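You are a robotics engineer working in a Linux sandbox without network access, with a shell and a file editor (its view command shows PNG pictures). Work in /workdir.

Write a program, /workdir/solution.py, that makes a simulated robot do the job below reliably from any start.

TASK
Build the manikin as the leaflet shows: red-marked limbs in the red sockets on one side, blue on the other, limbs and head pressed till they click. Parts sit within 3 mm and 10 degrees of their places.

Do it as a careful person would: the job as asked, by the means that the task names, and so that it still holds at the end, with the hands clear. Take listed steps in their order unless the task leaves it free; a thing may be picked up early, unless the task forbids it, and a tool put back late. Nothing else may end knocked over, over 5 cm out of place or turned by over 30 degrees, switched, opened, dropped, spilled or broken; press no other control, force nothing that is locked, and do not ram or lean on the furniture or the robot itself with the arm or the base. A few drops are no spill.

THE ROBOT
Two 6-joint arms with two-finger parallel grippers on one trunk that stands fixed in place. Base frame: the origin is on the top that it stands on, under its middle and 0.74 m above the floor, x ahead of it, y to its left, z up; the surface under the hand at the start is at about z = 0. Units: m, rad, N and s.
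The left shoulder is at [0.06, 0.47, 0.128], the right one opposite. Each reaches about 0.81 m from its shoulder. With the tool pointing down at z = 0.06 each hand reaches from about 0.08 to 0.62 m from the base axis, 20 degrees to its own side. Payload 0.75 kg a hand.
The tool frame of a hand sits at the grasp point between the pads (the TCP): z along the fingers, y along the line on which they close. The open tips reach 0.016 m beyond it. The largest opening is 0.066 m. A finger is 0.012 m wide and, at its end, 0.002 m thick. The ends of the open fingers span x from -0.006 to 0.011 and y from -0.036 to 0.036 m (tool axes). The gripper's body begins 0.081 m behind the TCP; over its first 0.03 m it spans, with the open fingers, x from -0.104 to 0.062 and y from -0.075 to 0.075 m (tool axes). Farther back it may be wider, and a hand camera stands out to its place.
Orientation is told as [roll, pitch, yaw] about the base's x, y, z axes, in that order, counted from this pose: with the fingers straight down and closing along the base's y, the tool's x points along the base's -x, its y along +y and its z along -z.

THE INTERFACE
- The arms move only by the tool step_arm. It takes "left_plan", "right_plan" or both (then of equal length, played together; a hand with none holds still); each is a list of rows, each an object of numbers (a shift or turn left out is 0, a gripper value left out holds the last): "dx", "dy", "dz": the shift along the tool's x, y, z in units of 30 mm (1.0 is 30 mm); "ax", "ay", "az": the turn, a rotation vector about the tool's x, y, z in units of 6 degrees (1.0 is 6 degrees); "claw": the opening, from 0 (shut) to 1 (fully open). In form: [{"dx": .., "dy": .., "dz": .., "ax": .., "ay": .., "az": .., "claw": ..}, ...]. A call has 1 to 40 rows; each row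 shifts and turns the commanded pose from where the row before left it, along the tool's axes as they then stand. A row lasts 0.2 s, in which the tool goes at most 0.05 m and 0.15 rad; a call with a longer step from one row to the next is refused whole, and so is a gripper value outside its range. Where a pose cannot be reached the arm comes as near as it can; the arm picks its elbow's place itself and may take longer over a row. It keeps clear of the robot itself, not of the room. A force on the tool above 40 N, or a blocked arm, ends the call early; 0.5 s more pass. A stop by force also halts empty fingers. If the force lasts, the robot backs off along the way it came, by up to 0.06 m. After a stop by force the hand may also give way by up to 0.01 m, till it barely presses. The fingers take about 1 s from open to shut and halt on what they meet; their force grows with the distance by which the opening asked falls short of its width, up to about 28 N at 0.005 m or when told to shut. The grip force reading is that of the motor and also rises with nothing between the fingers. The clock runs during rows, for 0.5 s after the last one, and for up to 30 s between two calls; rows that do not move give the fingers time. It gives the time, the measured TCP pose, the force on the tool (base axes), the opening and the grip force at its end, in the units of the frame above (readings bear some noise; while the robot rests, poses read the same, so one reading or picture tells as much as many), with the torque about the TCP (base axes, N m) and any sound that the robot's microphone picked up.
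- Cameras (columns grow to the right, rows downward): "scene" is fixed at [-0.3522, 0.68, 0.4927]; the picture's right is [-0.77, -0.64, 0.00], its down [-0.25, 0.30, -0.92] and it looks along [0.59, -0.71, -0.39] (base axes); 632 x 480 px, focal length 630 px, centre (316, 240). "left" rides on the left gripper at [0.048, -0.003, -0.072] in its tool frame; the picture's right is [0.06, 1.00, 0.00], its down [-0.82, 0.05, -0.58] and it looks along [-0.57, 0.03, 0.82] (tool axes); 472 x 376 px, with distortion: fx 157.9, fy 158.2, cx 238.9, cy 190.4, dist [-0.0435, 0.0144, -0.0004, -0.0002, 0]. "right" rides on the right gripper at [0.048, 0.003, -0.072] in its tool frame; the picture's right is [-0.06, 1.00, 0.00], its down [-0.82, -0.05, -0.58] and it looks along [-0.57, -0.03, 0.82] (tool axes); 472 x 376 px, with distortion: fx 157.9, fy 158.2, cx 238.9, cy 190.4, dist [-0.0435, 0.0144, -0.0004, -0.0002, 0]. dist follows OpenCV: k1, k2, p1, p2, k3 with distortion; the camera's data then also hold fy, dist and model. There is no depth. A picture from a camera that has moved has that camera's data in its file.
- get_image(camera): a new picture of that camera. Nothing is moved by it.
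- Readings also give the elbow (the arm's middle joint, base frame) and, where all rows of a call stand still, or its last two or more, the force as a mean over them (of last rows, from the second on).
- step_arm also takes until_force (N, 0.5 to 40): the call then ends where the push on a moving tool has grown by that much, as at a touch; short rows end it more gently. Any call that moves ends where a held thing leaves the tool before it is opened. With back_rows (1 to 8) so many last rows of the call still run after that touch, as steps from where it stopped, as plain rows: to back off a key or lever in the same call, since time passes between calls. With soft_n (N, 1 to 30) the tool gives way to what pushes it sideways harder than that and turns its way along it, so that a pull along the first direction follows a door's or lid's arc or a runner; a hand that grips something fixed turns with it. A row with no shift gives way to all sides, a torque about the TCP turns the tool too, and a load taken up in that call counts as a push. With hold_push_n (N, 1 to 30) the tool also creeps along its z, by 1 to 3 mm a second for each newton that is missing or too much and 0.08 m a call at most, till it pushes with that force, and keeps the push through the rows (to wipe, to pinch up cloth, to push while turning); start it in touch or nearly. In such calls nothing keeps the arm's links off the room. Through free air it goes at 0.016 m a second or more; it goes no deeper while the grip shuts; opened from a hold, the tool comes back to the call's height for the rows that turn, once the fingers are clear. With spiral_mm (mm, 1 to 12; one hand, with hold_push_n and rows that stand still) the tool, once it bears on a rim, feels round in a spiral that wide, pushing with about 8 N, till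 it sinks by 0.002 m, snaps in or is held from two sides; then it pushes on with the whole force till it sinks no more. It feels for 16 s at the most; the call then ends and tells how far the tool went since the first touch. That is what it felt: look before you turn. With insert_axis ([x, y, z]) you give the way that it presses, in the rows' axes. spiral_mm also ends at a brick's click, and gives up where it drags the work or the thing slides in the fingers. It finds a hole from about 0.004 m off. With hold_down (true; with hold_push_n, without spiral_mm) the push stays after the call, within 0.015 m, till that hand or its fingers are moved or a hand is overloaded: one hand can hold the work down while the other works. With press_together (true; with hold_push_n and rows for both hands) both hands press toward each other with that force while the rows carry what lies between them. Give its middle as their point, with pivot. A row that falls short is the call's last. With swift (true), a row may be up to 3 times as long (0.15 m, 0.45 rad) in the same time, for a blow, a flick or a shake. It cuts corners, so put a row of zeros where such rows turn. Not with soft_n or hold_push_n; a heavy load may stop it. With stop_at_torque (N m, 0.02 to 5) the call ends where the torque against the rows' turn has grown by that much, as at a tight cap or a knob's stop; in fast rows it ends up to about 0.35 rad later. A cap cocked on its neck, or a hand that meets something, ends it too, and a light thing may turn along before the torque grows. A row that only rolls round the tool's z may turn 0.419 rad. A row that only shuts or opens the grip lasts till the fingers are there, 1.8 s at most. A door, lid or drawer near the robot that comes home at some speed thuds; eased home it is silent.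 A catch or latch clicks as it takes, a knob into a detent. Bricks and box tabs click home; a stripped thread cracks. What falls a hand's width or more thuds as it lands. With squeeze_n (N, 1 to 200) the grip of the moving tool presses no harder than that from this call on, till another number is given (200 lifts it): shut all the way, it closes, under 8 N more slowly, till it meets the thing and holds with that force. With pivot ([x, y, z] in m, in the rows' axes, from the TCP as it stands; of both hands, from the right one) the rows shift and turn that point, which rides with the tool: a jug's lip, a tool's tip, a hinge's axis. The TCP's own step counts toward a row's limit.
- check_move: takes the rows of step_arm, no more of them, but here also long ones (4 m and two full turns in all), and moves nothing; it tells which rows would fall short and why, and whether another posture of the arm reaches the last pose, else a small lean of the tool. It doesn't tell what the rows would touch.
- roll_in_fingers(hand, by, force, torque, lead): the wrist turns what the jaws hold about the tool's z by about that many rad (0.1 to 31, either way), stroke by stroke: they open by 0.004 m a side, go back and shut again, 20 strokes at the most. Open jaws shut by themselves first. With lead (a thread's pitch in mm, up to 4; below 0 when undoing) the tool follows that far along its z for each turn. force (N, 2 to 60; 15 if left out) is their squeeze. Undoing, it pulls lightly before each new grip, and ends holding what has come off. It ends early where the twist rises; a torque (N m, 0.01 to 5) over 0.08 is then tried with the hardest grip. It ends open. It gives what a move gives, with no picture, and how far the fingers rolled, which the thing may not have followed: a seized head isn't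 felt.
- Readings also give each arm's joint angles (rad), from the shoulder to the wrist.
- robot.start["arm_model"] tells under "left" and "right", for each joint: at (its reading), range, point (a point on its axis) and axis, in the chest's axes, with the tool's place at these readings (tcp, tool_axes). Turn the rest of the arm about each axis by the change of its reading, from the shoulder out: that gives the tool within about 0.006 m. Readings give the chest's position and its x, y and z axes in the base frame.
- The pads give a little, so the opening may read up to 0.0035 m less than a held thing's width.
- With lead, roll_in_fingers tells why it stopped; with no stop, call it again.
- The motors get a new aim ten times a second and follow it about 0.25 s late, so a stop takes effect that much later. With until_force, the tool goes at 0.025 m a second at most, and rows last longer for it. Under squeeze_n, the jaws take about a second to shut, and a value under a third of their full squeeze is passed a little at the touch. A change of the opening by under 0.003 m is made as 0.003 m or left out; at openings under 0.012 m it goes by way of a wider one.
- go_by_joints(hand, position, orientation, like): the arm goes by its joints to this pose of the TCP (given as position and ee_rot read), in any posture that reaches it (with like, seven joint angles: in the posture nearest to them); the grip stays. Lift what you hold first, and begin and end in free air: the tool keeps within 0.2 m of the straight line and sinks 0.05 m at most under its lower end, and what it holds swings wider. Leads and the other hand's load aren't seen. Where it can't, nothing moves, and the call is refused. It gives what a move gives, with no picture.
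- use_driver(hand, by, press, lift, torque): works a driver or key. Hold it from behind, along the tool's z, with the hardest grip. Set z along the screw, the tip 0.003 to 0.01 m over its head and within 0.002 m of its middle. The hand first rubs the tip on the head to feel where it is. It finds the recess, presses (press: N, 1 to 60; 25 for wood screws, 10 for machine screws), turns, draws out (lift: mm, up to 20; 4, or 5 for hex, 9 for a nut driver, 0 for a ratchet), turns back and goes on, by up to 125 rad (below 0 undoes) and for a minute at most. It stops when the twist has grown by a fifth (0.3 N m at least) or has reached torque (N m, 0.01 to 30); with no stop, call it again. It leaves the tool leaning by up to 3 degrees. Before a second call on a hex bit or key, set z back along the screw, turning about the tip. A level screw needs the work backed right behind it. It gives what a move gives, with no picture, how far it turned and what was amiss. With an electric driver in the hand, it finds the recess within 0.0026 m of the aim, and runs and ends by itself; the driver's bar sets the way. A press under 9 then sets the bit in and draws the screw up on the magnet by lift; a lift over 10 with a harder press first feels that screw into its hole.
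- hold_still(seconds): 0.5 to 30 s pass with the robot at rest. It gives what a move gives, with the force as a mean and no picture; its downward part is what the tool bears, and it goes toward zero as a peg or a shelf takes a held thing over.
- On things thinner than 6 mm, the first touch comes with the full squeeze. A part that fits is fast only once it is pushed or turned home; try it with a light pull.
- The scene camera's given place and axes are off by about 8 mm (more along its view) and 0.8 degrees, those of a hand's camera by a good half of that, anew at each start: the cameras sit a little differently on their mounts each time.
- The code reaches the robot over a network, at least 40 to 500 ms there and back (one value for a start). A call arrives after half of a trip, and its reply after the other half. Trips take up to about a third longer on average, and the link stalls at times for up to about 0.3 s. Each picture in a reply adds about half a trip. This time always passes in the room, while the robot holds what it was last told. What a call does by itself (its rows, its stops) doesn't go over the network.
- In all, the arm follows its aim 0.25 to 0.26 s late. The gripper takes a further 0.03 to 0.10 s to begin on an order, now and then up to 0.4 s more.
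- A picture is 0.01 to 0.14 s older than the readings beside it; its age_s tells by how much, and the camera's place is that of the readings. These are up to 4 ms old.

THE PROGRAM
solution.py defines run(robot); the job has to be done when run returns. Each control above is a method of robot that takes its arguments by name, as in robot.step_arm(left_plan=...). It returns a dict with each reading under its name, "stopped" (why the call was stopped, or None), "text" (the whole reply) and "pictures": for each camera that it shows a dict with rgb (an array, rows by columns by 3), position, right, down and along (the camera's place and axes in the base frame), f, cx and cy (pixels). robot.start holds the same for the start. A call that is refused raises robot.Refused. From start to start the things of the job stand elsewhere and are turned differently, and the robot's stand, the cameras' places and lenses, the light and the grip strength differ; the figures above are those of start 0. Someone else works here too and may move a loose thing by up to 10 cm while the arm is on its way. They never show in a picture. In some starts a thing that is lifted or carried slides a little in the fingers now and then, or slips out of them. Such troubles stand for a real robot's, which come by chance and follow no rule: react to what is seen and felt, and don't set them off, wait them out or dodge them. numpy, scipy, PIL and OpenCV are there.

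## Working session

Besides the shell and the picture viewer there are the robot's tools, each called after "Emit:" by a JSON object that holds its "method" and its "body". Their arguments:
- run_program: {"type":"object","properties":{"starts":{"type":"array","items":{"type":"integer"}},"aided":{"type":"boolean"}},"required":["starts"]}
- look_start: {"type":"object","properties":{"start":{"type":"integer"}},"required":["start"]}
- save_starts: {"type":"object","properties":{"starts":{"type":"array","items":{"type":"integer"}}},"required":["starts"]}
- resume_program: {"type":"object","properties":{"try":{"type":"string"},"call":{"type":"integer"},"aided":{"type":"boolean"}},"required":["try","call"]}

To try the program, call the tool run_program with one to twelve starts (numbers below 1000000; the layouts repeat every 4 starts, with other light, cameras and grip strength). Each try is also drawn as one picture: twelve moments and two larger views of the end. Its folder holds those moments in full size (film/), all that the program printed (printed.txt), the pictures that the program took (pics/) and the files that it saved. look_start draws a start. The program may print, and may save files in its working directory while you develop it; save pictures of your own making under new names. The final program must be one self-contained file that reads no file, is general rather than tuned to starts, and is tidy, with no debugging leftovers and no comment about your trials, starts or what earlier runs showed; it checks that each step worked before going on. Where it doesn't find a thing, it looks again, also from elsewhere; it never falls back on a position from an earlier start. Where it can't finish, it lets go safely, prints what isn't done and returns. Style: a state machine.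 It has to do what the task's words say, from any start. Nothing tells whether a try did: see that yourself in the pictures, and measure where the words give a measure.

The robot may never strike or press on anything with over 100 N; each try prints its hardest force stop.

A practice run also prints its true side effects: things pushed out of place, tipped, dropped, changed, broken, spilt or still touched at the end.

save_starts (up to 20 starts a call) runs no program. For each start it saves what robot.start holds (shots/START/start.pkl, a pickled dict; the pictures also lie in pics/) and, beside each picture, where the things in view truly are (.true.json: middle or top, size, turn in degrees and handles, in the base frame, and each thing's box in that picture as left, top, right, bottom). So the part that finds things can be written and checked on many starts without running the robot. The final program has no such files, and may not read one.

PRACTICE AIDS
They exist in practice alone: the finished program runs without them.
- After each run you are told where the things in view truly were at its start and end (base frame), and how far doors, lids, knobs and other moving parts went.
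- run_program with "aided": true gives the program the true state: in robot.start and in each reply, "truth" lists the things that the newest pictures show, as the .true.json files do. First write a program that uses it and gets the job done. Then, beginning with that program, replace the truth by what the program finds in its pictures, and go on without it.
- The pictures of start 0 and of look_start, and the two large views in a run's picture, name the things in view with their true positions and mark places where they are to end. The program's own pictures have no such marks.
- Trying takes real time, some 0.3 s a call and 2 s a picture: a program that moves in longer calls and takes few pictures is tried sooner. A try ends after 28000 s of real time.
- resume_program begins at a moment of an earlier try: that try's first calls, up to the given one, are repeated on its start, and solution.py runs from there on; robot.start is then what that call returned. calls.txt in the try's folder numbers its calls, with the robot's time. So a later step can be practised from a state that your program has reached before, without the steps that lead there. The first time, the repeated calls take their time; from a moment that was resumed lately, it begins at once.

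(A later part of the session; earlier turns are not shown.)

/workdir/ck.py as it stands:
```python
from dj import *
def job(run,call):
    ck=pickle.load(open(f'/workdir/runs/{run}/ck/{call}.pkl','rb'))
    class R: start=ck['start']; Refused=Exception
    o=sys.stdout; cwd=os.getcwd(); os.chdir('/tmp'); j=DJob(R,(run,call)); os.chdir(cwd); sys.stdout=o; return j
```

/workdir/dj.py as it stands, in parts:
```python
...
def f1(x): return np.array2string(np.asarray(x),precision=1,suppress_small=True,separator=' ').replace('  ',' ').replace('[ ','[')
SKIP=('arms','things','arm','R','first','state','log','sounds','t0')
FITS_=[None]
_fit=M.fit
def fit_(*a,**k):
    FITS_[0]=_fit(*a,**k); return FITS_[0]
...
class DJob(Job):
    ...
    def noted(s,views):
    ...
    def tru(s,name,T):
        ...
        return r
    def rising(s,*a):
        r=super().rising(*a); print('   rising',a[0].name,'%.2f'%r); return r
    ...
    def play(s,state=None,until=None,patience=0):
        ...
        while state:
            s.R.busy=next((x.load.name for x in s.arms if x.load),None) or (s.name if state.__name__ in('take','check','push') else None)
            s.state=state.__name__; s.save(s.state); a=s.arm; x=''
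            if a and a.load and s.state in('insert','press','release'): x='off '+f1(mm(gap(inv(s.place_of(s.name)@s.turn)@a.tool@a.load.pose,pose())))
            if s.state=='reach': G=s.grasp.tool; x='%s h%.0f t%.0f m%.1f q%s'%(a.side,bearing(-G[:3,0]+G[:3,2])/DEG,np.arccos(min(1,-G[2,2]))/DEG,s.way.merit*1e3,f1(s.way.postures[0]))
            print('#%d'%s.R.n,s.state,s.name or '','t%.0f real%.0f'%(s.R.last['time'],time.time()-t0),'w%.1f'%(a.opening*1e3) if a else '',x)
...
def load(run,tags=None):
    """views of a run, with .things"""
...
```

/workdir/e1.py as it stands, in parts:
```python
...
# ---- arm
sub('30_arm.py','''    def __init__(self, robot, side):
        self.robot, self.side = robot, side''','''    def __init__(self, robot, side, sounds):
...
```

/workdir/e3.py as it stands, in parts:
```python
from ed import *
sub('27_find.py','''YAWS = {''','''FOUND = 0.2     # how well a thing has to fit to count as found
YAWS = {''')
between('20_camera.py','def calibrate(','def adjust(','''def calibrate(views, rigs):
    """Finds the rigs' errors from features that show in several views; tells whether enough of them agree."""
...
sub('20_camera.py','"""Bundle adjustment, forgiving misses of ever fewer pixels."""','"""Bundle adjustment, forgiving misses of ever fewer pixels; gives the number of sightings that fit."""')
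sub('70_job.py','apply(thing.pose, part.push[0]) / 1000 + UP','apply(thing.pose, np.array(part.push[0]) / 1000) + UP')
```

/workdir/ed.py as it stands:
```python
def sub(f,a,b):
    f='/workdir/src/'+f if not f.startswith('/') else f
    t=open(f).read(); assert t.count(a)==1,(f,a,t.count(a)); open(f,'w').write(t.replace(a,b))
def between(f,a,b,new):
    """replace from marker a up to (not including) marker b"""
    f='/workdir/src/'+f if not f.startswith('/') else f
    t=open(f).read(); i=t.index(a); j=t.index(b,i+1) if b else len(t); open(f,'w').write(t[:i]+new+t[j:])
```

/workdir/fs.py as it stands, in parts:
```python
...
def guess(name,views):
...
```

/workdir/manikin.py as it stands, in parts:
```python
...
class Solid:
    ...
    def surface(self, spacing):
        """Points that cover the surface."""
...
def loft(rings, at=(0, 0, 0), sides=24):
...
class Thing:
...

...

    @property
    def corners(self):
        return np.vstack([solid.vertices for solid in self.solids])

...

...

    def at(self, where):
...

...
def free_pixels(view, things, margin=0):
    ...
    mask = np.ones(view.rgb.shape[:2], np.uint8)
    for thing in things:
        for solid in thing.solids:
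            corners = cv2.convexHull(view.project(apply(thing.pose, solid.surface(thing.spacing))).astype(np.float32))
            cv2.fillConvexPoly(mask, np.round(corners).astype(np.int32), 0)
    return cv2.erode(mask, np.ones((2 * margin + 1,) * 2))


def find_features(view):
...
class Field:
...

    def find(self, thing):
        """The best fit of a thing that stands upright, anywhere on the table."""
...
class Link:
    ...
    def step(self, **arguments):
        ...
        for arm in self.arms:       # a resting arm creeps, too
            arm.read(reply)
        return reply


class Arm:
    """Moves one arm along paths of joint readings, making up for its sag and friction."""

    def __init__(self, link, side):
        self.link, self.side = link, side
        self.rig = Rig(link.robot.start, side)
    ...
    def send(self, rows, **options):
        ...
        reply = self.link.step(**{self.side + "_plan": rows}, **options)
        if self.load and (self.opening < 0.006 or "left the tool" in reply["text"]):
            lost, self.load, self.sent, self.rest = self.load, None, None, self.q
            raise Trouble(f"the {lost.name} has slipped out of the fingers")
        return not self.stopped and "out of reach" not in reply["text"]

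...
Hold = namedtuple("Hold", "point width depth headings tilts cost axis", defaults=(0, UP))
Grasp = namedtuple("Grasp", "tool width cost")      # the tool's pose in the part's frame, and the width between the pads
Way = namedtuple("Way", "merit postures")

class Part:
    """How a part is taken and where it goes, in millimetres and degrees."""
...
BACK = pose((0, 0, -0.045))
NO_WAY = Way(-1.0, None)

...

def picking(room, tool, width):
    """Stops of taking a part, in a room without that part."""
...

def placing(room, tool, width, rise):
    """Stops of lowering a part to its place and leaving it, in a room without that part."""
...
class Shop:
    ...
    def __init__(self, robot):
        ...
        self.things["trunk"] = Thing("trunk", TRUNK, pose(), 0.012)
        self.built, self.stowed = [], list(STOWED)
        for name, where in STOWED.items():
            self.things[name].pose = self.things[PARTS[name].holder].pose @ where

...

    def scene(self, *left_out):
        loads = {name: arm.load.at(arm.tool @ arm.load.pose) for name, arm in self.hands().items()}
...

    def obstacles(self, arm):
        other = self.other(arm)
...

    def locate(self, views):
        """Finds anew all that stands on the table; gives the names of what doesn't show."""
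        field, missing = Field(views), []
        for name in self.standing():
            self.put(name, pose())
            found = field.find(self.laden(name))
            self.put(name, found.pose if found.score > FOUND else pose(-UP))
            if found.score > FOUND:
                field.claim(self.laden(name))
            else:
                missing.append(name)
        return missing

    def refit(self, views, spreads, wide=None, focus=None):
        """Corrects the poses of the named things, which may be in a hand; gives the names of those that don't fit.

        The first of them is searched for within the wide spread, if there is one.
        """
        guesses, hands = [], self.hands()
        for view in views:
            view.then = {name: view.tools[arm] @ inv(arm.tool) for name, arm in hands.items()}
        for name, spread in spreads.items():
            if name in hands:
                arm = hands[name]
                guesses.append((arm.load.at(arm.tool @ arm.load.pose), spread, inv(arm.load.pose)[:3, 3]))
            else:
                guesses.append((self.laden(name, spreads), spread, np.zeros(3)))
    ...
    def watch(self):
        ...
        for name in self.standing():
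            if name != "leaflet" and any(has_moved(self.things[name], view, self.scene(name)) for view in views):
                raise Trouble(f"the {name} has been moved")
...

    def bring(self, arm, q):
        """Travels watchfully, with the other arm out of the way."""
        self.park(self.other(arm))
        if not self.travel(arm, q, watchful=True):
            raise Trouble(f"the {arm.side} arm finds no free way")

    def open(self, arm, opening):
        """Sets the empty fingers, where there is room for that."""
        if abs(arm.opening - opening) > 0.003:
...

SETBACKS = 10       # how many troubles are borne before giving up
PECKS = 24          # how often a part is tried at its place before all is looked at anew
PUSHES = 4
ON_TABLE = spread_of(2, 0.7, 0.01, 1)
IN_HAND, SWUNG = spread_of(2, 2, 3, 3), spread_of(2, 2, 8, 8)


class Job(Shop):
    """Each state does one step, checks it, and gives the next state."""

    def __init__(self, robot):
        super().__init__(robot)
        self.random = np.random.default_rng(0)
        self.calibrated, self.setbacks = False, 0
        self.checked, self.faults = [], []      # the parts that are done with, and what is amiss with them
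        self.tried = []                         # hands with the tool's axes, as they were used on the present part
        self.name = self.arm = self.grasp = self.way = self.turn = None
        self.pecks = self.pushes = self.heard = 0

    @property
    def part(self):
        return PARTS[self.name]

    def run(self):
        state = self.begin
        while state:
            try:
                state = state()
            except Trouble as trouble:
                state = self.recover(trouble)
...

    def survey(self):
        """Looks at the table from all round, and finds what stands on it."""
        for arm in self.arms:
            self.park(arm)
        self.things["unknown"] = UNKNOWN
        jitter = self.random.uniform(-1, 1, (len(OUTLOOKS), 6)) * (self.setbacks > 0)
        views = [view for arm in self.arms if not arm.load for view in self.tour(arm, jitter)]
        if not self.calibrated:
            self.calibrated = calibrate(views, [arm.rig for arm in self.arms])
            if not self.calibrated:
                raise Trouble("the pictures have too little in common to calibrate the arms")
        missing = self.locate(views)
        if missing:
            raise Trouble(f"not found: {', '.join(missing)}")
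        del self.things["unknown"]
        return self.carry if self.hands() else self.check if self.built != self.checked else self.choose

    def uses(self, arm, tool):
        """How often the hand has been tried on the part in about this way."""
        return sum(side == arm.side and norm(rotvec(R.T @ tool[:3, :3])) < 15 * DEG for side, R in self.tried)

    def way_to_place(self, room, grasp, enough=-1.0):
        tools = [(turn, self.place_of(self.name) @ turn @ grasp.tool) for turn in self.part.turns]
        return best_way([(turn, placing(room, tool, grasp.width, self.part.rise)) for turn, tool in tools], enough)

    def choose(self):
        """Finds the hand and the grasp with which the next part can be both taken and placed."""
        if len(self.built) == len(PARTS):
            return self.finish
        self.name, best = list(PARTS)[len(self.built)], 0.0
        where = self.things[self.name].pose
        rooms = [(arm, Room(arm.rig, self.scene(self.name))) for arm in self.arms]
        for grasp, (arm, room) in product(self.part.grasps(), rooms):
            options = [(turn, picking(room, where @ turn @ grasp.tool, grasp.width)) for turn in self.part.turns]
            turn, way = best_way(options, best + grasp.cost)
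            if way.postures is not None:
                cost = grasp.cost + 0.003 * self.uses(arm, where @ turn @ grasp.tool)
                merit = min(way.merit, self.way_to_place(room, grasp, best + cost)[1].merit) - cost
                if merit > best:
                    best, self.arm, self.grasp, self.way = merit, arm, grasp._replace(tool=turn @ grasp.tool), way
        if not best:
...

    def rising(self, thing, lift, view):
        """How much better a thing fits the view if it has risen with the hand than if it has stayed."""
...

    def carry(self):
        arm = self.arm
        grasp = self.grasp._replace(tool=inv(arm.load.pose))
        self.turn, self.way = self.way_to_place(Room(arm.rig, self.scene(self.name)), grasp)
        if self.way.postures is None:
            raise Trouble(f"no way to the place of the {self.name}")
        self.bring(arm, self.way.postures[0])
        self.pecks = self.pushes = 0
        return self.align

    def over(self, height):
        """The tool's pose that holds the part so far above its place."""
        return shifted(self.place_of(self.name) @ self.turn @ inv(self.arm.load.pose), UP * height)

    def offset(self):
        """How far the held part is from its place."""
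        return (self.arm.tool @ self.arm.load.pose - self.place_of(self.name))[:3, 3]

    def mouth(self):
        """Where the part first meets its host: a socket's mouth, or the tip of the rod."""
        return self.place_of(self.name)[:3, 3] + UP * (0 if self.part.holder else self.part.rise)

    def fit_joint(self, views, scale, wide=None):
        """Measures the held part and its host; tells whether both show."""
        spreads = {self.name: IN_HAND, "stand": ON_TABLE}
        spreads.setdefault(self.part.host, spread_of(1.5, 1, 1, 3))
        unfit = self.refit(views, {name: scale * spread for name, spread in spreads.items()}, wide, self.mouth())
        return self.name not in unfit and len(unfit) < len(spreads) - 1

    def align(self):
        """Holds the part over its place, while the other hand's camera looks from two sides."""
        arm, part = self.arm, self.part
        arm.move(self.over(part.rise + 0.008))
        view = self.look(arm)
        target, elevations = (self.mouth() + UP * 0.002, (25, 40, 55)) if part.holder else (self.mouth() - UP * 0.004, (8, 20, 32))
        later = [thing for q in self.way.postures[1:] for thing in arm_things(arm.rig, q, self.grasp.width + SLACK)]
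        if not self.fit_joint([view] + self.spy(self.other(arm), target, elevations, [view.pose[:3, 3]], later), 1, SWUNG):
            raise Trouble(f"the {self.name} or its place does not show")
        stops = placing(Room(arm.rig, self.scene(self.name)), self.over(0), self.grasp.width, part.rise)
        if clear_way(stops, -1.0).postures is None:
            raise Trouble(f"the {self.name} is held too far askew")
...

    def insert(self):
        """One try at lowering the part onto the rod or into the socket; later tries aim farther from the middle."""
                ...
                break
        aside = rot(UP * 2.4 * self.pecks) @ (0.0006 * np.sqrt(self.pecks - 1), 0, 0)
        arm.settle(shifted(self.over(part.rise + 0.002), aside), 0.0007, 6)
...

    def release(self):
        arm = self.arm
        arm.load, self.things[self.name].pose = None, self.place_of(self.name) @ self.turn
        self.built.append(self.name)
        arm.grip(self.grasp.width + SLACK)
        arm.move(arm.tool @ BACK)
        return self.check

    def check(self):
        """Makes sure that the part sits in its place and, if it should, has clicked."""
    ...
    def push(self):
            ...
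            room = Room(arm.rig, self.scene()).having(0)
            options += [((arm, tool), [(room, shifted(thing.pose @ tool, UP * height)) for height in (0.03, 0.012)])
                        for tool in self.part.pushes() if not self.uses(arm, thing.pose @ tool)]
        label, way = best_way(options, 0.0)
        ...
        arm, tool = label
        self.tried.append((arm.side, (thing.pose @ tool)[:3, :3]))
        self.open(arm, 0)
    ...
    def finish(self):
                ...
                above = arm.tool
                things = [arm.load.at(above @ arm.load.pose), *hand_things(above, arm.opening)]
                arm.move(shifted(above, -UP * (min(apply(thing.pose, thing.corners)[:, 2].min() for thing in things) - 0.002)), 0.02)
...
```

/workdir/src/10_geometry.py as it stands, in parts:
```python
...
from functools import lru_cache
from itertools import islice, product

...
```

```bash
cd /workdir && export OMP_NUM_THREADS=1 && cat > e4.py <<'EOF'
from ed import *
# ---- camera
between('20_camera.py','    for thing in things:\n        for solid in thing.solids:\n            corners','    return cv2.erode','''    for thing in things:
        for solid in thing.solids:
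            points = apply(inv(view.pose) @ thing.pose, solid.surface(thing.spacing))
            if points[:, 2].max() > 0:
                corners = cv2.convexHull(view.pixels(points[points[:, 2] > 0]).astype(np.float32))
                cv2.fillConvexPoly(mask, np.round(corners).astype(np.int32), 0)
''')
# ---- find
between('27_find.py','    def find(self, thing):',None,'''    def find(self, thing, before):
        """The best fit of a thing that stands upright: where it was before, or clearly better anywhere else on the table."""
        guesses = [where for _, where in islice(self.guesses(thing, YAWS.get(thing.name, ANY_YAW) * DEG), 4)]
        anew, again = (self.best_fit(thing, poses, spread_of(3, 0.7, 0.01, 5)) for poses in (guesses, [before]))
        return anew if anew.score > max(again.score + 0.04, FOUND) or again.score <= FOUND else again

    def find_fallen(self, thing, seats):
        """The best fit of a part that may lie anyhow, or have dropped into one of its seats."""
        spread = spread_of(3, 3, 5, 5) if thing.name in JOINTS else spread_of(3, 1, 2, 5)
        guesses = [guess for T in attitudes(thing) for guess in islice(self.guesses(thing.at(T), ANY_YAW * DEG), 3)]
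        poses = [where for _, where in sorted(guesses, key=lambda guess: guess[0])[:24]]
        leans = [pose(), *(pose(rotation=rot(axis)) for axis in loft([(0, 0.2)], sides=6))]
        best = self.best_fit(thing, poses + [seat @ lean for seat, lean in product(seats, leans)], spread)
        middle = pose(thing.middle)
        rolls = [best.pose @ middle @ flat_pose(0, 0, 0, roll) @ inv(middle) for roll in np.arange(0, 360, 30) * DEG]
        return best if thing.name in ROUND else self.best_fit(thing, rolls, spread)
''')
# ---- arm
sub('30_arm.py','''            arm.read(reply)
        return reply
''','''            arm.read(reply)
        for arm in self.arms:
            if arm.load and (arm.opening < 0.006 or f"({arm.side} hand): the held thing left" in reply["text"]):
                lost, arm.load = arm.load, None
                for each in self.arms:
                    each.sent, each.rest = None, each.q
                raise Trouble(f"the {lost.name} has slipped out of the fingers")
        return reply
''')
sub('30_arm.py','''        if self.load and (self.opening < 0.006 or "left the tool" in reply["text"]):
            lost, self.load, self.sent, self.rest = self.load, None, None, self.q
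            raise Trouble(f"the {lost.name} has slipped out of the fingers")
''','')
# ---- grasp
between('40_grasp.py','Grasp = namedtuple','class Part:','''# The tool's pose in the part's frame, and the width between the pads; if it is final, the part can be placed by it.
Grasp = namedtuple("Grasp", "tool width cost clearance final", defaults=(0.0, AMPLE, False))
Way = namedtuple("Way", "merit clearance postures")


''')
between('40_grasp.py','NO_WAY = Way(','def picking(','''NO_WAY = Way(-1.0, -1.0, None)


def clear_way(stops, grasp, enough=-1.0, tightest=0.0):
    """The better way through (room, tool pose) stops, if none is too tight and its merit is enough.

    The merit is the least clearance, less the grasp's cost and something for joints near a limit or a dead point.
    """
    best, rig, options = NO_WAY, stops[0][0].rig, []
    for _, tool in stops:
        options.append(rig.postures(tool))
        if not options[-1]:
            return NO_WAY
    for q in sorted(options[0], key=lambda q: abs(q[3])):
        way = [q]
        for choices in options[1:]:
            way.append(min(choices, key=lambda q: np.abs(q - way[-1]).max()))
        way = np.array(way)
        bend, leeway = np.abs(way[:, 4]).min(), np.minimum(way - rig.limits[:, 0], rig.limits[:, 1] - way).min()
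        if bend < 0.15 or np.abs(np.diff(way, axis=0)).max() > 0.8:
            continue
        cost = grasp.cost + 0.0002 * abs(q[3]) + np.maximum((0.7 - bend, 0.2 - leeway, 1 - way[:, 2].min()), 0) @ (0.003, 0.02, 0.008)
        least, needed = grasp.clearance, max(tightest, enough + cost, best.merit + cost)
        for (room, _), q in zip(stops, way):
            least = min(least, room.clearance(q)) if least > needed else least
        if least > needed:
            best = Way(least - cost, least, way)
    return best


def best_way(options, enough=-1.0, tightest=0.0):
    """Of several (label, stops, grasp), the label and the way with the most merit."""
    best = None, NO_WAY
    for label, stops, grasp in options:
        way = clear_way(stops, grasp, max(enough, best[1].merit), tightest)
        best = (label, way) if way.merit > best[1].merit else best
    return best


def beside(held, grasps):
    """For each grasp, whether a hand can take the part so from the other hand, and that one can then draw back."""
    giver = pose(UP) @ held.tool
    room = Room(None, hand_things(giver, held.width + SLACK) + [Thing("camera", HAND_CAMERA, giver, 0.012)])

    def stops(tool, width):
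        holding, around = room.having(width), room.having(width + PLAY)
        return (holding, tool), (around, tool), (around, tool @ BACK), (holding, shifted(tool, 0.03 * giver[:3, 2]))

    return [all(room.hand_clearance(tool) > 0.005 for room, tool in stops(pose(UP) @ grasp.tool, grasp.width)) for grasp in grasps]


''')
between('40_grasp.py','def picking(','def placing(','''def picking(room, tool, width, lift):
    """Stops of taking a part, in a room without that part."""
    around, holding = room.having(width + PLAY), room.having(width)
    return [(around, tool @ BACK), (around, between(tool, tool @ BACK, 0.5)), (around, tool), (holding, shifted(tool, UP * lift))]


''')
sub('10_geometry.py','from itertools import islice, product','from itertools import compress, islice, product')
# ---- shop
sub('50_shop.py','''        self.built, self.stowed = [], list(STOWED)
''','''        self.built, self.stowed = [], list(STOWED)
        self.upset = set()      # parts that may no longer stand upright
''')
between('50_shop.py','    def scene(self, *left_out):','    def obstacles','''    def thing(self, name):
        """A thing where it now is, which may be in a hand."""
        arm = self.hands().get(name)
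        return arm.load.at(arm.tool @ arm.load.pose) if arm else self.things[name]

    def scene(self, *left_out):
        return [self.thing(name) for name in self.things if name not in left_out]

''')
between('50_shop.py','    def locate(self, views):','    def refit(','''    def locate(self, views):
        """Finds anew all that stands upright on the table; gives the names of what doesn't."""
        field, missing = Field(views), []
        for name in self.standing():
            before = self.things[name].pose
            self.put(name, pose())
            found = None if name in self.upset else field.find(self.laden(name), before)
            if found and found.score > FOUND:
                self.put(name, found.pose)
                field.claim(self.laden(name))
            else:
                self.put(name, pose(-UP))
                missing.append(name)
        return missing

    def locate_fallen(self, name, views):
        """Notes where a part most likely lies; tells whether it surely is there."""
        holder = PARTS[name].holder
        seats = [self.place_of(name)] + ([self.things[holder].pose @ STOWED[name]] if holder else [])
        found = Field(views, self.scene(name, "unknown")).find_fallen(self.things[name].at(pose()), seats)
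        self.things[name].pose = found.pose
        return found.score > FOUND

''')
sub('50_shop.py','''                arm = hands[name]
                guesses.append((arm.load.at(arm.tool @ arm.load.pose), spread, inv(arm.load.pose)[:3, 3]))
''','''                guesses.append((self.thing(name), spread, inv(hands[name].load.pose)[:3, 3]))
''')
sub('50_shop.py','''            if name != "leaflet" and any(''','''            if name not in {"leaflet", *self.upset} and any(''')
between('50_shop.py','    def bring(self, arm, q):','    def open(','''    def bring(self, arm, q):
        """Travels watchfully, with the other arm out of the way unless it holds something out."""
        if not self.other(arm).load:
            self.park(self.other(arm))
        if not self.travel(arm, q, watchful=True):
            raise Trouble(f"the {arm.side} arm finds no free way")

''')
EOF
python e4.py && python - <<'EOF'
import sys; sys.path.insert(0,'/workdir')
from ed import *
f='70_job.py'
between(f,'SETBACKS = 10','    @property\n    def part','''SETBACKS = 10       # how many troubles are borne before giving up
TRIES = 12          # how often a hand comes at one part
PECKS = 24          # how often a part is tried at its place before all is looked at anew
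PUSHES = 4
FAIR = -0.008       # the least merit of a grasp that is worth trying
ON_TABLE = spread_of(2, 0.7, 0.01, 1)
IN_HAND, SWUNG = spread_of(2, 2, 3, 3), spread_of(2, 2, 8, 8)


def sits(where, seat):
    """Whether a part has dropped into a seat."""
    off = inv(seat) @ where
    return norm(off[:2, 3]) < 0.006 and abs(off[2, 3]) < 0.01 and tilt_of(off) < 20 * DEG


class Job(Shop):
    """Each state does one step, checks it, and gives the next state."""

    def __init__(self, robot):
        super().__init__(robot)
        self.random = np.random.default_rng(0)
        self.calibrated, self.setbacks, self.views = False, 0, []
        self.checked, self.faults = [], []      # the parts that are done with, and what is amiss with them
        self.tried = []                         # hands with the tool's axes, as they were used on the present part
        self.name = self.arm = self.way = self.turn = None
        self.grasp = self.held = None           # how the present part is to be taken, and how it is held
        self.carries = self.pecks = self.pushes = self.heard = 0

''')
between(f,'    def survey(self):','    def rising(','''    def survey(self):
        """Looks at the table from all round, and finds what stands on it."""
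        for arm in self.arms:
            self.park(arm)
        self.things["unknown"] = UNKNOWN
        jitter = self.random.uniform(-1, 1, (len(OUTLOOKS), 6)) * (self.setbacks > 0)
        self.views = [view for arm in self.arms if not arm.load for view in self.tour(arm, jitter)]
        if not self.calibrated:
            self.calibrated = calibrate(self.views, [arm.rig for arm in self.arms])
            if not self.calibrated:
                raise Trouble("the pictures have too little in common to calibrate the arms")
        missing = set(self.locate(self.views))
        if missing - set(PARTS):
            raise Trouble(f"not found: {', '.join(missing - set(PARTS))}")
        self.upset |= missing
        return self.seek

    def seek(self):
        """Finds the parts that may have fallen: roughly in the survey's views, and then with close ones."""
        fallen = [name for name in self.standing() if name in self.upset]
        for name in fallen:
            self.locate_fallen(name, self.views)
        del self.things["unknown"]
        for name in fallen:
            thing, holder = self.things[name], PARTS[name].holder
            top = np.r_[apply(thing.pose, thing.middle)[:2], apply(thing.pose, thing.corners)[:, 2].max() + 0.005]
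            for arm in (arm for arm in self.arms if not arm.load):
                self.views += self.spy(arm, top, (35, 55, 75))
                self.park(arm)
            if not self.locate_fallen(name, self.views):
                raise Trouble(f"not found: {name}")
            if name == self.name and sits(thing.pose, self.place_of(name)):
                self.built.append(name)
            elif holder and sits(thing.pose, self.things[holder].pose @ STOWED[name]):
                self.stowed.append(name)
            elif tilt_of(thing.pose) < 5 * DEG and abs(thing.pose[2, 3]) < 0.003:
                thing.pose = flat_pose(*thing.pose[:2, 3], 0, bearing(thing.pose[:3, 0]))
                self.upset.remove(name)
        return self.carry if self.hands() else self.check if self.built != self.checked else self.choose

    def uses(self, arm, tool):
        """How often the hand has been tried on the part in about this way."""
        return sum(side == arm.side and norm(rotvec(R.T @ tool[:3, :3])) < 15 * DEG for side, R in self.tried)

    def way_to_place(self, room, grasp, tightest=0.0):
        place, rise = self.place_of(self.name), self.part.rise
        options = [(turn, placing(room, place @ turn @ grasp.tool, grasp.width, rise), grasp) for turn in self.part.turns]
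        return best_way(options, tightest=tightest)

    def final_grasps(self, arm):
        """The grasps by which a hand can put the part in its place."""
        room = Room(arm.rig, self.scene(self.name))
        ways = [(grasp, self.way_to_place(room, grasp)[1]) for grasp in self.part.grasps(False)]
        return [Grasp(grasp.tool, grasp.width, way.clearance - way.merit, way.clearance, True) for grasp, way in ways if way.merit > FAIR]

    def tiers(self, arm):
        """Lists of a hand's grasps: final ones, spare ones that leave room for a final one of the other hand, and any."""
        def every_turn(grasps):
            return [grasp._replace(tool=turn @ grasp.tool, cost=grasp.cost + 0.003 * self.uses(arm, turn @ grasp.tool))
                    for grasp, turn in product(grasps, self.part.turns)]

        yield every_turn(self.final_grasps(arm))
        spares, finals = self.part.grasps(True), self.final_grasps(self.other(arm))
        finals = sorted(finals, key=lambda grasp: grasp.cost - grasp.clearance)[:24:3]
        yield every_turn(compress(spares, map(any, zip(*(beside(final, spares) for final in finals)))))
        yield every_turn(spares)

    def choose(self):
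        """Finds a hand and a grasp for the next part; if it can be, one by which it is also placed."""
        if len(self.built) == len(PARTS):
            return self.finish
        self.name = list(PARTS)[len(self.built)]
        self.heard, self.pushes, where = len(self.sounds), 0, self.things[self.name].pose
        rooms = [Room(arm.rig, self.scene(self.name)) for arm in self.arms]
        for tier in zip(*map(self.tiers, self.arms)):
            label, self.way = best_way((((arm, grasp), picking(room, where @ grasp.tool, grasp.width, 0.035), grasp)
                                        for arm, room, grasps in zip(self.arms, rooms, tier) for grasp in grasps), FAIR, 0.001)
            if label:
                self.arm, self.grasp = label
                return self.reach
        raise Trouble(f"no grasp for the {self.name}")

    def reach(self):
        """Brings the open fingers round the part, looking at it on the way."""
        arm, name, views = self.arm, self.name, []
        self.tried.append((arm.side, self.grasp.tool[:3, :3]))
        if len(self.tried) > TRIES:
            raise Trouble(f"the {name} has been tried too often")
        self.open(arm, self.grasp.width + PLAY)
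        self.bring(arm, self.way.postures[0])
        free = name in self.upset and name not in self.stowed
        spread = IN_HAND if free else spread_of(2, 1, 2 if name in self.stowed else 0.7, 2)
        for stop, wide in ((BACK, spread_of(4, 4, 6, 6) if free else spread_of(5, 1, 0.7, 5)), (pose(), None)):
            arm.move(self.thing(name).pose @ self.grasp.tool @ stop, 0.012)
            views.append(self.look(arm))
            unfit = self.refit(views, {name: spread}, wide)
            if unfit or marks_merit(self.thing(name), views) < -0.1:
                arm.move(self.thing(name).pose @ self.grasp.tool @ BACK, 0.012)
                return self.doubt(unfit)
        arm.settle(self.thing(name).pose @ self.grasp.tool, 0.001, 4)
        return self.take_over if self.hands() else self.take

    def doubt(self, unfit):
        """Deals with a part that is not as it seemed from afar."""
        if self.name == "chest" and not unfit and not self.hands():
            self.things["chest"].pose = self.things["chest"].pose @ flat_pose(0, 0, 0, np.pi)
            return self.choose
        if len(self.tried) > 1:
            self.loosen()
        raise Trouble(f"the {self.name} does not stand as it seemed to")

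    def loosen(self):
        """From now on the present part may be anywhere."""
        self.upset.add(self.name)
        self.stowed = [name for name in self.stowed if name != self.name]

    def close(self, squeeze):
        """Shuts the fingers; tells whether they have met the part."""
        arm, thing = self.arm, self.thing(self.name)
        self.loosen()
        arm.grip(0, squeeze_n=squeeze)
        met = abs(arm.opening + 0.002 - self.grasp.width) < 0.005
        if met:
            self.other(arm).load, arm.load = None, thing.at(inv(arm.tool) @ thing.pose)
            self.held, self.carries = self.grasp, 0
        return met

    def let_go(self, arm, opening):
        arm.load = None
        arm.grip(opening)
        arm.move(arm.tool @ BACK)

    def take(self):
        """Grips and lifts the part; a limb is drawn from its holder with a light grip, so that its peg doesn't jam."""
        arm, thing, tool = self.arm, self.things[self.name], self.arm.tool
        holder = self.part.holder if self.name in self.stowed else None
        if self.close(4 if holder else 200):
            arm.move(shifted(arm.tool, UP * 0.022), 0.003)
            arm.grip(0, squeeze_n=200)
            arm.move(shifted(arm.tool, UP * 0.013), 0.005)
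            view, lift = self.look(arm), arm.tool @ inv(tool)
            if self.rising(thing, lift, view) > -0.05 and not (holder and self.rising(self.laden(holder), lift, view) > 0.05):
                self.refit([view], {self.name: IN_HAND}, SWUNG)
                if holder:
                    self.refit([view], {holder: ON_TABLE}, spread_of(6, 0.7, 0.01, 5))
                return self.carry
            arm.move(tool, 0.003)
        self.let_go(arm, self.grasp.width + PLAY)
        raise Trouble(f"the {self.name} has not come away in the fingers")

''')
between(f,'    def carry(self):','    def over(','''    def carry(self):
        """Takes the part to its place, unless it is held badly for that."""
        arm = self.arm = self.hands()[self.name]
        self.carries, self.pecks = self.carries + 1, 0
        if self.held.final and self.carries < 3:
            room = Room(arm.rig, self.scene(self.name))
            self.turn, self.way = self.way_to_place(room, Grasp(inv(arm.load.pose), self.held.width), -0.002)
            if self.way.postures is not None:
                self.bring(arm, self.way.postures[0])
                return self.align
        return self.offer

    def meetings(self, giver):
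        """Random joint readings at which a hand holds its part out in free air, each with the other arm's room."""
        room, taker = self.room(giver), self.other(giver)
        for _ in range(2000):
            x, y, z, heading, tilt, spin = self.random.uniform((0.05, -0.2, 0.12, -np.pi, 0, -np.pi), (0.3, 0.2, 0.4, np.pi, 2, np.pi))
            tool = pose((x, y, z), aim(heading, tilt) @ rot(UP * spin))
            way = clear_way([(room, tool), (room, tool @ BACK)], Grasp(tool, 0, clearance=WIDE), 0.03)
            if way.postures is not None:
                yield way.postures[0], Room(taker.rig, self.scene(self.name) + arm_things(giver.rig, way.postures[0], giver.opening))

    def offer(self):
        """Holds the part out to the other hand, so that this can take it by a better grasp."""
        giver, taker = self.arm, self.other(self.arm)
        self.park(taker)
        meetings = list(islice(self.meetings(giver), 40))
        for grasps in self.tiers(taker):
            grasps = list(compress(grasps, beside(Grasp(inv(giver.load.pose), self.held.width), grasps)))
            grasps = [grasps[i] for i in self.random.permutation(len(grasps))[:60]]
            label, self.way = best_way((((q, grasp), picking(room, giver.rig.tool(q) @ giver.load.pose @ grasp.tool, grasp.width, 0), grasp)
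                                        for (q, room), grasp in product(meetings, grasps)), FAIR, 0.004)
            if label:
                self.bring(giver, label[0])
                giver.settle(giver.rig.tool(label[0]), 0.003, 2)
                self.arm, self.grasp = taker, label[1]
                return self.reach
        raise Trouble(f"the other hand cannot take the {self.name} over")

    def take_over(self):
        """Grips the part that the other hand holds out; that one lets go and draws back."""
        arm, giver, width = self.arm, self.other(self.arm), self.held.width
        if not self.close(200):
            self.let_go(arm, self.grasp.width + PLAY)
            raise Trouble(f"the {arm.side} hand has missed the {self.name}")
        self.let_go(giver, width + SLACK)
        if self.refit([self.look(each) for each in self.arms], {self.name: IN_HAND}, SWUNG):
            raise Trouble(f"the {self.name} does not show in the hand")
        return self.carry

''')
sub(f,'''        later = [thing for q in self.way.postures[1:] for thing in arm_things(arm.rig, q, self.grasp.width + SLACK)]''',
'''        later = [thing for q in self.way.postures[1:] for thing in arm_things(arm.rig, q, self.held.width + SLACK)]''')
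between(f,'        stops = placing(Room(arm.rig, self.scene(self.name)), self.over(0)','    def insert(','''        return self.insert if self.can_lower() else self.offer

    def can_lower(self):
        """Whether the part, as it now lies in the fingers, can still be lowered to its place."""
        stops = placing(Room(self.arm.rig, self.scene(self.name)), self.over(0), self.held.width, self.part.rise)
        return clear_way(stops, Grasp(self.over(0), self.held.width), tightest=-0.003).postures is not None

''')
sub(f,'''        aside = rot(UP * 2.4 * self.pecks)''','''        if not self.can_lower():
            return self.align
        aside = rot(UP * 2.4 * self.pecks)''')
between(f,'    def release(self):','    def check(','''    def release(self):
        self.things[self.name].pose = self.place_of(self.name) @ self.turn
        self.built.append(self.name)
        self.let_go(self.arm, self.held.width + SLACK)
        return self.check

''')
sub(f,'''            options += [((arm, tool), [(room, shifted(thing.pose @ tool, UP * height)) for height in (0.03, 0.012)])
                        for tool in self.part.pushes() if not self.uses(arm, thing.pose @ tool)]''','''            options += [((arm, tool), [(room, shifted(thing.pose @ tool, UP * height)) for height in (0.03, 0.012)], Grasp(tool, 0))
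                        for tool in self.part.pushes() if not self.uses(arm, tool)]''')
sub(f,'''        self.tried.append((arm.side, (thing.pose @ tool)[:3, :3]))''','''        self.tried.append((arm.side, tool[:3, :3]))''')
sub(f,'things = [arm.load.at(above @ arm.load.pose), *hand_things(above, arm.opening)]','things = [self.thing(arm.load.name), *hand_things(above, arm.opening)]')
EOF
python build.py && python -m pyflakes manikin.py 2>/dev/null | head; ls runs/025_start3/ck | sort -n | tail -20 | tr '\n' ' '; grep -n 'choose\|TROUBLE' runs/025_start3/out.txt | tail -8
```

```text
623.pkl 628.pkl 630.pkl 632.pkl 646.pkl 648.pkl 659.pkl 664.pkl 670.pkl 680.pkl 697.pkl 698.pkl 719.pkl 723.pkl 725.pkl 727.pkl 732.pkl 807.pkl 811.pkl 886.pkl 325:#572 choose neck t948 real854 w25.1 
381:#648 choose head t1065 real997 w0.0 
446:#727 choose blue arm t1181 real1116 w24.3 
448:TROUBLE #729 reach red arm the left arm finds no free way
456:#807 choose red arm t1328 real1224 w66.1 
458:TROUBLE #808 reach red arm the left arm finds no free way
466:#886 choose red arm t1469 real1321 w66.1 
467:TROUBLE #886 choose red arm no grasp for the red arm
```

```bash
cd /workdir && export OMP_NUM_THREADS=1 && python - <<'EOF'
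from ed import *
f='/workdir/dj.py'
sub(f,"SKIP=('arms',","M.Way.__new__.__defaults__=(None,)\nSKIP=('views','arms',")
sub(f,"""    def rising(s,*a):""","""    def locate_fallen(s,name,views):
        r=super().locate_fallen(name,views); s.noted(views); print('   fallen',name,r,len(views),f1(1000*s.things[name].pose[:3,3]),s.tru(name,s.things[name].pose)); return r
    def rising(s,*a):""")
sub(f,"x='%s h%.0f t%.0f m%.1f q%s'%(a.side,","x='%s %s h%.0f t%.0f m%.1f q%s'%(a.side,'final' if s.grasp.final else 'spare %s'%f1(1000*G[:3,3]),")
sub(f,"in('take','check','push')","in('take','take_over','check','push')")
EOF
cat > gp.py <<'EOF'
from ck import *
def ht(G): return round(bearing(-G[:3,0]+G[:3,2])/DEG),round(np.arccos(min(1,-G[2,2]))/DEG)
if __name__=='__main__':
    j=job(sys.argv[1],int(sys.argv[2])); j.name=name=sys.argv[3]; j.tried=[]; where=j.things[name].pose
    print(where[:3,3],bearing(where[:3,0])/DEG,'place',j.place_of(name)[:3,3],bearing(j.place_of(name)[:3,0])/DEG)
    for arm in j.arms:
        t=time.time(); F=j.final_grasps(arm); room=Room(arm.rig,j.scene(name)); print(arm.side,len(F),'%.1fs'%(time.time()-t))
        for g in F:
            w=best_way([(t,picking(room,where@t@g.tool,g.width,.035),Grasp(g.tool,g.width)) for t in j.part.turns])[1]
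            print('  %s place %.1f-%.1f pick %s'%(ht(g.tool),g.clearance*1e3,g.cost*1e3,'%.1f-%.1f'%(w.clearance*1e3,(w.clearance-w.merit)*1e3) if w.postures is not None else '-'),end=';')
        print()
EOF
python gp.py 025_start3 727 'red arm'
```

```text
[0.27 0.24 0.11] -56.80594666254991 place [0.28 0.05 0.26] -97.19257174840733
left 33 0.5s
  (-15, 100) place 2.3-0.3 pick -;  (-10, 70) place 2.8-0.3 pick -;  (-10, 75) place 3.4-0.3 pick -;  (-10, 80) place 3.8-0.3 pick -;  (-10, 85) place 3.3-0.3 pick -;  (-10, 90) place 2.8-0.3 pick -;  (-10, 95) place 2.7-0.3 pick -;  (-10, 100) place 2.7-0.2 pick -;  (-5, 70) place 2.7-0.3 pick -;  (-5, 75) place 3.4-0.3 pick -;  (-5, 80) place 3.8-0.3 pick -;  (-5, 85) place 3.4-0.3 pick -;  (-5, 90) place 2.9-0.3 pick -;  (-5, 95) place 2.5-0.2 pick -;  (-5, 100) place 2.3-0.2 pick -;  (0, 70) place 2.8-0.3 pick -;  (0, 75) place 3.3-0.3 pick -;  (0, 80) place 3.8-0.3 pick -;  (0, 85) place 3.5-0.3 pick -;  (0, 90) place 3.1-0.2 pick -;  (0, 95) place 2.6-0.2 pick -;  (0, 100) place 2.2-0.2 pick -;  (5, 70) place 2.7-0.3 pick -;  (5, 75) place 3.4-0.3 pick -;  (5, 80) place 3.8-0.3 pick -;  (5, 85) place 3.6-0.3 pick -;  (5, 90) place 3.2-0.2 pick -;  (5, 95) place 2.8-0.2 pick -;  (5, 100) place 2.4-0.2 pick -;  (10, 85) place 3.7-0.2 pick -;  (10, 90) place 3.4-0.2 pick -;  (10, 95) place 3.1-0.2 pick -;  (10, 100) place 2.7-0.2 pick -;
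right 0 0.0s
```

```bash
cd /workdir && export OMP_NUM_THREADS=1 && cat > e5.py <<'EOF'
from gp import *
j=job('025_start3',727); j.name=name='red arm'; where=j.things[name].pose; arm=j.arms[0]; rig=arm.rig; room=Room(rig,j.scene(name))
print(rig.chain.limits.T, rig.chain.upright[1])
for g in j.part.grasps(False):
    if ht(g.tool) in((-10,70),(-10,85),(-10,100),(0,70),(0,85)):
        for r,T in picking(room,where@g.tool,g.width,.035)[::2]:
            Q=[q-rig.errors[:6] for q in rig.chain.postures(inv(rig.motion)@T)]
            print(ht(g.tool),*['%s ex%.2f c%.0f'%(f1(q),rig.excess(q),r.clearance(q)*1e3) for q in Q])
EOF
python e5.py
```

```text
[[-3.05 -1.82  0.03 -3.05 -1.83 -3.05]
 [ 3.05  1.22  3.11  3.05  2.2   3.05]] [[0.06 0.47 0.08]
 [0.06 0.47 0.13]
 [0.12 0.47 0.43]
 [0.12 0.47 0.63]
 [0.12 0.47 0.73]
 [0.12 0.47 0.83]]
(-10, 70) [0. -0.5 2.9 1.7 1. -2.3] ex0.00 c-2 [0. -0.5 2.9 -1.4 -1.  0.8] ex0.00 c-2
(-10, 70) [0.3 -0.3 2.8 2.1 0.9 -2.6] ex0.00 c5 [0.3 -0.3 2.8 -1.1 -0.9 0.6] ex0.00 c5
(-10, 85) [-0.1 -0.1 3.  1.9 1.4 -2.9] ex0.00 c-7 [-0.1 -0.1 3. -1.2 -1.4 0.2] ex0.00 c-7
(-10, 85) [0.2 0.  2.9 2.3 1.4 -3. ] ex0.00 c5 [0.2 0.  2.9 -0.9 -1.4 0.2] ex0.00 c5
(-10, 100) [-0.1 0.5 2.9 1.9 1.9 2.8] ex0.00 c-12 [-0.1 0.5 2.9 -1.2 -1.9 -0.3] ex0.10 c-12
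(-10, 100) [0.3 0.4 2.9 2.3 1.9 3. ] ex0.01 c5 [0.3 0.4 2.9 -0.9 -1.9 -0.1] ex0.09 c5
(0, 70) [0.3 -0.7 3.  2.  0.7 -2.3] ex0.00 c-5 [0.3 -0.7 3. -1.2 -0.7 0.9] ex0.00 c-5
(0, 70) [0.5 -0.4 2.9 2.5 0.7 -2.7] ex0.00 c6 [0.5 -0.4 2.9 -0.6 -0.7 0.4] ex0.00 c6
(0, 85)
(0, 85) [0.5 -0.  3.  2.7 1.3 -3.1] ex0.06 c-8 [0.5 -0.  3. -0.5 -1.3 0.1] ex0.00 c-9
```

```bash
cd /workdir && export OMP_NUM_THREADS=1 && cat > e6.py <<'EOF'
from gp import *
def study(name,holds):
    p=PARTS[name]; q=Part(name,p.host,p.place[:3,3]*1000,p.rise*1000,holds,[],p.push)
    fig=[Thing(n,SHAPES[n],pose(UP)@PARTS[n].place) for n in ('pelvis','waist','chest','neck','head')]+[Thing('stand',SHAPES['stand'],pose(UP))]
    place=pose(UP)@PARTS['chest'].place@p.place; R1=Room(None,fig)
    h=p.holder; R2=Room(None,[Thing(h,SHAPES[h])]); D={}
    for g in q.grasps(False):
        a=min(r.hand_clearance(T) for r,T in placing(R1,place@g.tool,g.width,p.rise)); b=min(r.hand_clearance(T) for r,T in picking(R2,STOWED[name]@g.tool,g.width,.035))
        D[tuple(np.round(g.tool[:3,:3].ravel(),3))]=(a,b)
    for H in holds:
        print('hold',H.point,H.width,H.depth)
        for t in H.tilts:
            row=[]
            for hd in H.headings:
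                v=D.get(tuple(np.round((towards(H.axis)@aim(hd*DEG,t*DEG)).ravel(),3)))
                if v and min(v)>.001: row.append('%d:%d/%d'%(hd,v[0]*1e3,v[1]*1e3))
            if row: print('  t%d'%t,*row)
if __name__=='__main__':
  study('red arm',[Hold((-2,-.8,11),19,9,[*range(-20,21,10),*range(160,201,10)],range(0,121,10))])
  a,b=JOINTS['red arm'][:2]
  for sh,w,d in((.33,16,11),(.45,16,11)):
    study('red arm',[Hold(a+sh*(b-a),w,d,range(0,360,15),(-135,-120,-105,-90,-75,-60,-45,45,60,75,90,105,120,135)[7:],axis=b-a)])
  print(towards(b-a))
EOF
python e6.py
```

```text
hold (-2, -0.8, 11) 19 9
  t10 180:2/5
  t70 -10:2/4 0:2/5
  t80 -10:3/4 0:3/5
  t90 -10:2/5 0:3/5 10:3/6
  t100 -10:2/5 0:2/6 10:2/6
  t110 -10:1/5 0:2/5 10:1/6
hold [-17.94  -0.64  16.73] 16 11
  t45 0:11/11 15:10/9 30:9/7 45:7/5 60:5/5 75:5/5 90:5/6 105:6/6 255:6/6 270:4/6 285:5/6 300:6/6 315:8/5 330:10/8 345:11/10
  t60 60:7/6 75:6/6 90:5/6 105:5/6 120:6/6 135:6/6 225:5/6 240:6/6 255:5/6 270:6/6 285:6/6 300:7/6
  t75 75:6/7 90:6/7 105:6/7 120:6/7 135:6/7 150:7/7 165:8/7 180:9/9 195:7/7 210:7/7 225:6/7 240:6/7 255:6/7 270:6/7 285:7/7
  t90 75:6/7 90:6/6 105:7/6 120:7/7 135:3/8 180:2/9 225:2/7 240:7/6 255:7/5 270:6/6 285:5/7
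  t105 90:4/4 105:6/4 120:3/5 240:3/4 255:5/4 270:3/3
  t120 105:3/1 255:1/1
hold [-23.73  -0.58  19.25] 16 11
  t45 0:16/16 15:16/15 30:14/12 45:12/10 60:10/10 75:11/11 90:9/11 105:10/11 255:10/10 270:10/11 285:11/11 300:11/11 315:13/11 330:15/13 345:16/15
  t60 60:13/11 75:12/11 90:11/11 105:10/11 120:10/11 240:10/11 255:11/11 270:11/11 285:12/12 300:13/12
  t75 75:13/13 90:13/13 105:12/13 120:12/13 135:12/13 150:12/13 165:12/13 180:12/13 195:12/13 210:12/13 225:12/13 240:12/13 255:12/13 270:13/13 285:13/13
  t90 75:12/11 90:12/12 105:13/12 120:12/13 135:8/14 150:2/15 180:4/16 210:1/14 225:7/13 240:12/12 255:13/12 270:12/11 285:12/11
  t105 90:10/7 105:11/9 120:6/10 240:5/9 255:10/8 270:9/7
  t120 90:5/4 105:7/5 255:6/4 270:4/2
[[ 0.4   0.01 -0.92]
 [ 0.01  1.    0.01]
 [ 0.92 -0.01  0.4 ]]
```

```bash
cd /workdir && export OMP_NUM_THREADS=1 && cat > hv.py <<'EOF'
# planning-only dry run of pick / offer / carry
from gp import *
def teleport(j):
    def travel(arm,q,watchful=False):
        room=j.room(arm); t=time.time(); c=room.route(room.porch(arm.q),room.porch(q))
        if c is None: print('     NO ROUTE',arm.side,'%.0fs'%(time.time()-t)); return False
        arm.q=q; return True
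    j.travel=travel
    for a in j.arms:
        a.settle=lambda *x,**k:0
        a.grip=lambda o,a=a,**k:setattr(a,'opening',min(o,.066))
def dry(j,say=print,skip=False):
    """plans the present part; gives number of handovers or None"""
    teleport(j); t=time.time(); passes=0
    for a in j.arms: a.q=a.rig.postures(outlook(a.rig,*ASIDE))[0]
    try:
        if skip:
            T=j.tiers; j.tiers=lambda a:islice(T(a),1,None); j.choose(); j.tiers=T
        else: j.choose()
        while passes<5:
            a=j.arm; g=j.grasp; j.tried.append((a.side,g.tool[:3,:3]))
            say('   %s %s %s at %s %s c%.1f m%.1f %.0fs'%(j.name,a.side,'final' if g.final else 'spare',f1(1000*g.tool[:3,3]),ht(g.tool),j.way.clearance*1e3,j.way.merit*1e3,time.time()-t),f1(1000*j.thing(j.name).pose[:3,3]))
            a.opening=min(g.width+PLAY,.066); j.bring(a,j.way.postures[0])
            o=j.other(a); a.q=j.way.postures[3]; a.load=j.things[j.name].at(inv(g.tool)); a.opening=g.width-.002; j.held=g; j.carries=0; j.loosen()
            if o.load: o.load=None; o.opening+=.007; o.q=o.rig.solve(o.tool@BACK,o.q)
            if j.carry()==j.align:
                j.things[j.name].pose=j.place_of(j.name)@j.turn; j.built.append(j.name); j.checked.append(j.name); j.tried=[]; a.load=None; return passes
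            j.offer(); passes+=1
    except Trouble as e: say('   TROUBLE',e,'%.0fs'%(time.time()-t))
    for a in j.arms: a.load=None
if __name__=='__main__':
    j=job(sys.argv[1],int(sys.argv[2]))
    while len(j.built)<9:
        if dry(j,skip=len(sys.argv)>3) is None:
            j.things[j.name].pose=j.place_of(j.name); j.built.append(j.name); j.tried=[]
EOF
python hv.py 025_start3 727; grep -m1 choose runs/025_start3/out.txt
```

```text
   red arm right spare at [-52.5 -8.6 92. ] (127, 94) c10.0 m7.1 4s [268.7 240.8 106.6]
   red arm left spare at [-66.2 -0.1 50.6] (1, 103) c10.0 m10.0 7s [-9.3 -96.8 277.9]
   red arm right spare at [-56.5 10.3 84.6] (-115, 91) c10.0 m10.0 12s [242.3 170.1 187.5]
   red arm left spare at [-66.  -2.2 47.6] (5, 78) c10.0 m10.0 17s [123.4 -204.3 272.1]
   red arm right spare at [-50.7 -5.5 83.9] (151, 95) c10.0 m10.0 22s [162.8 31.2 313.7]
#79 choose  t144 real138  
```

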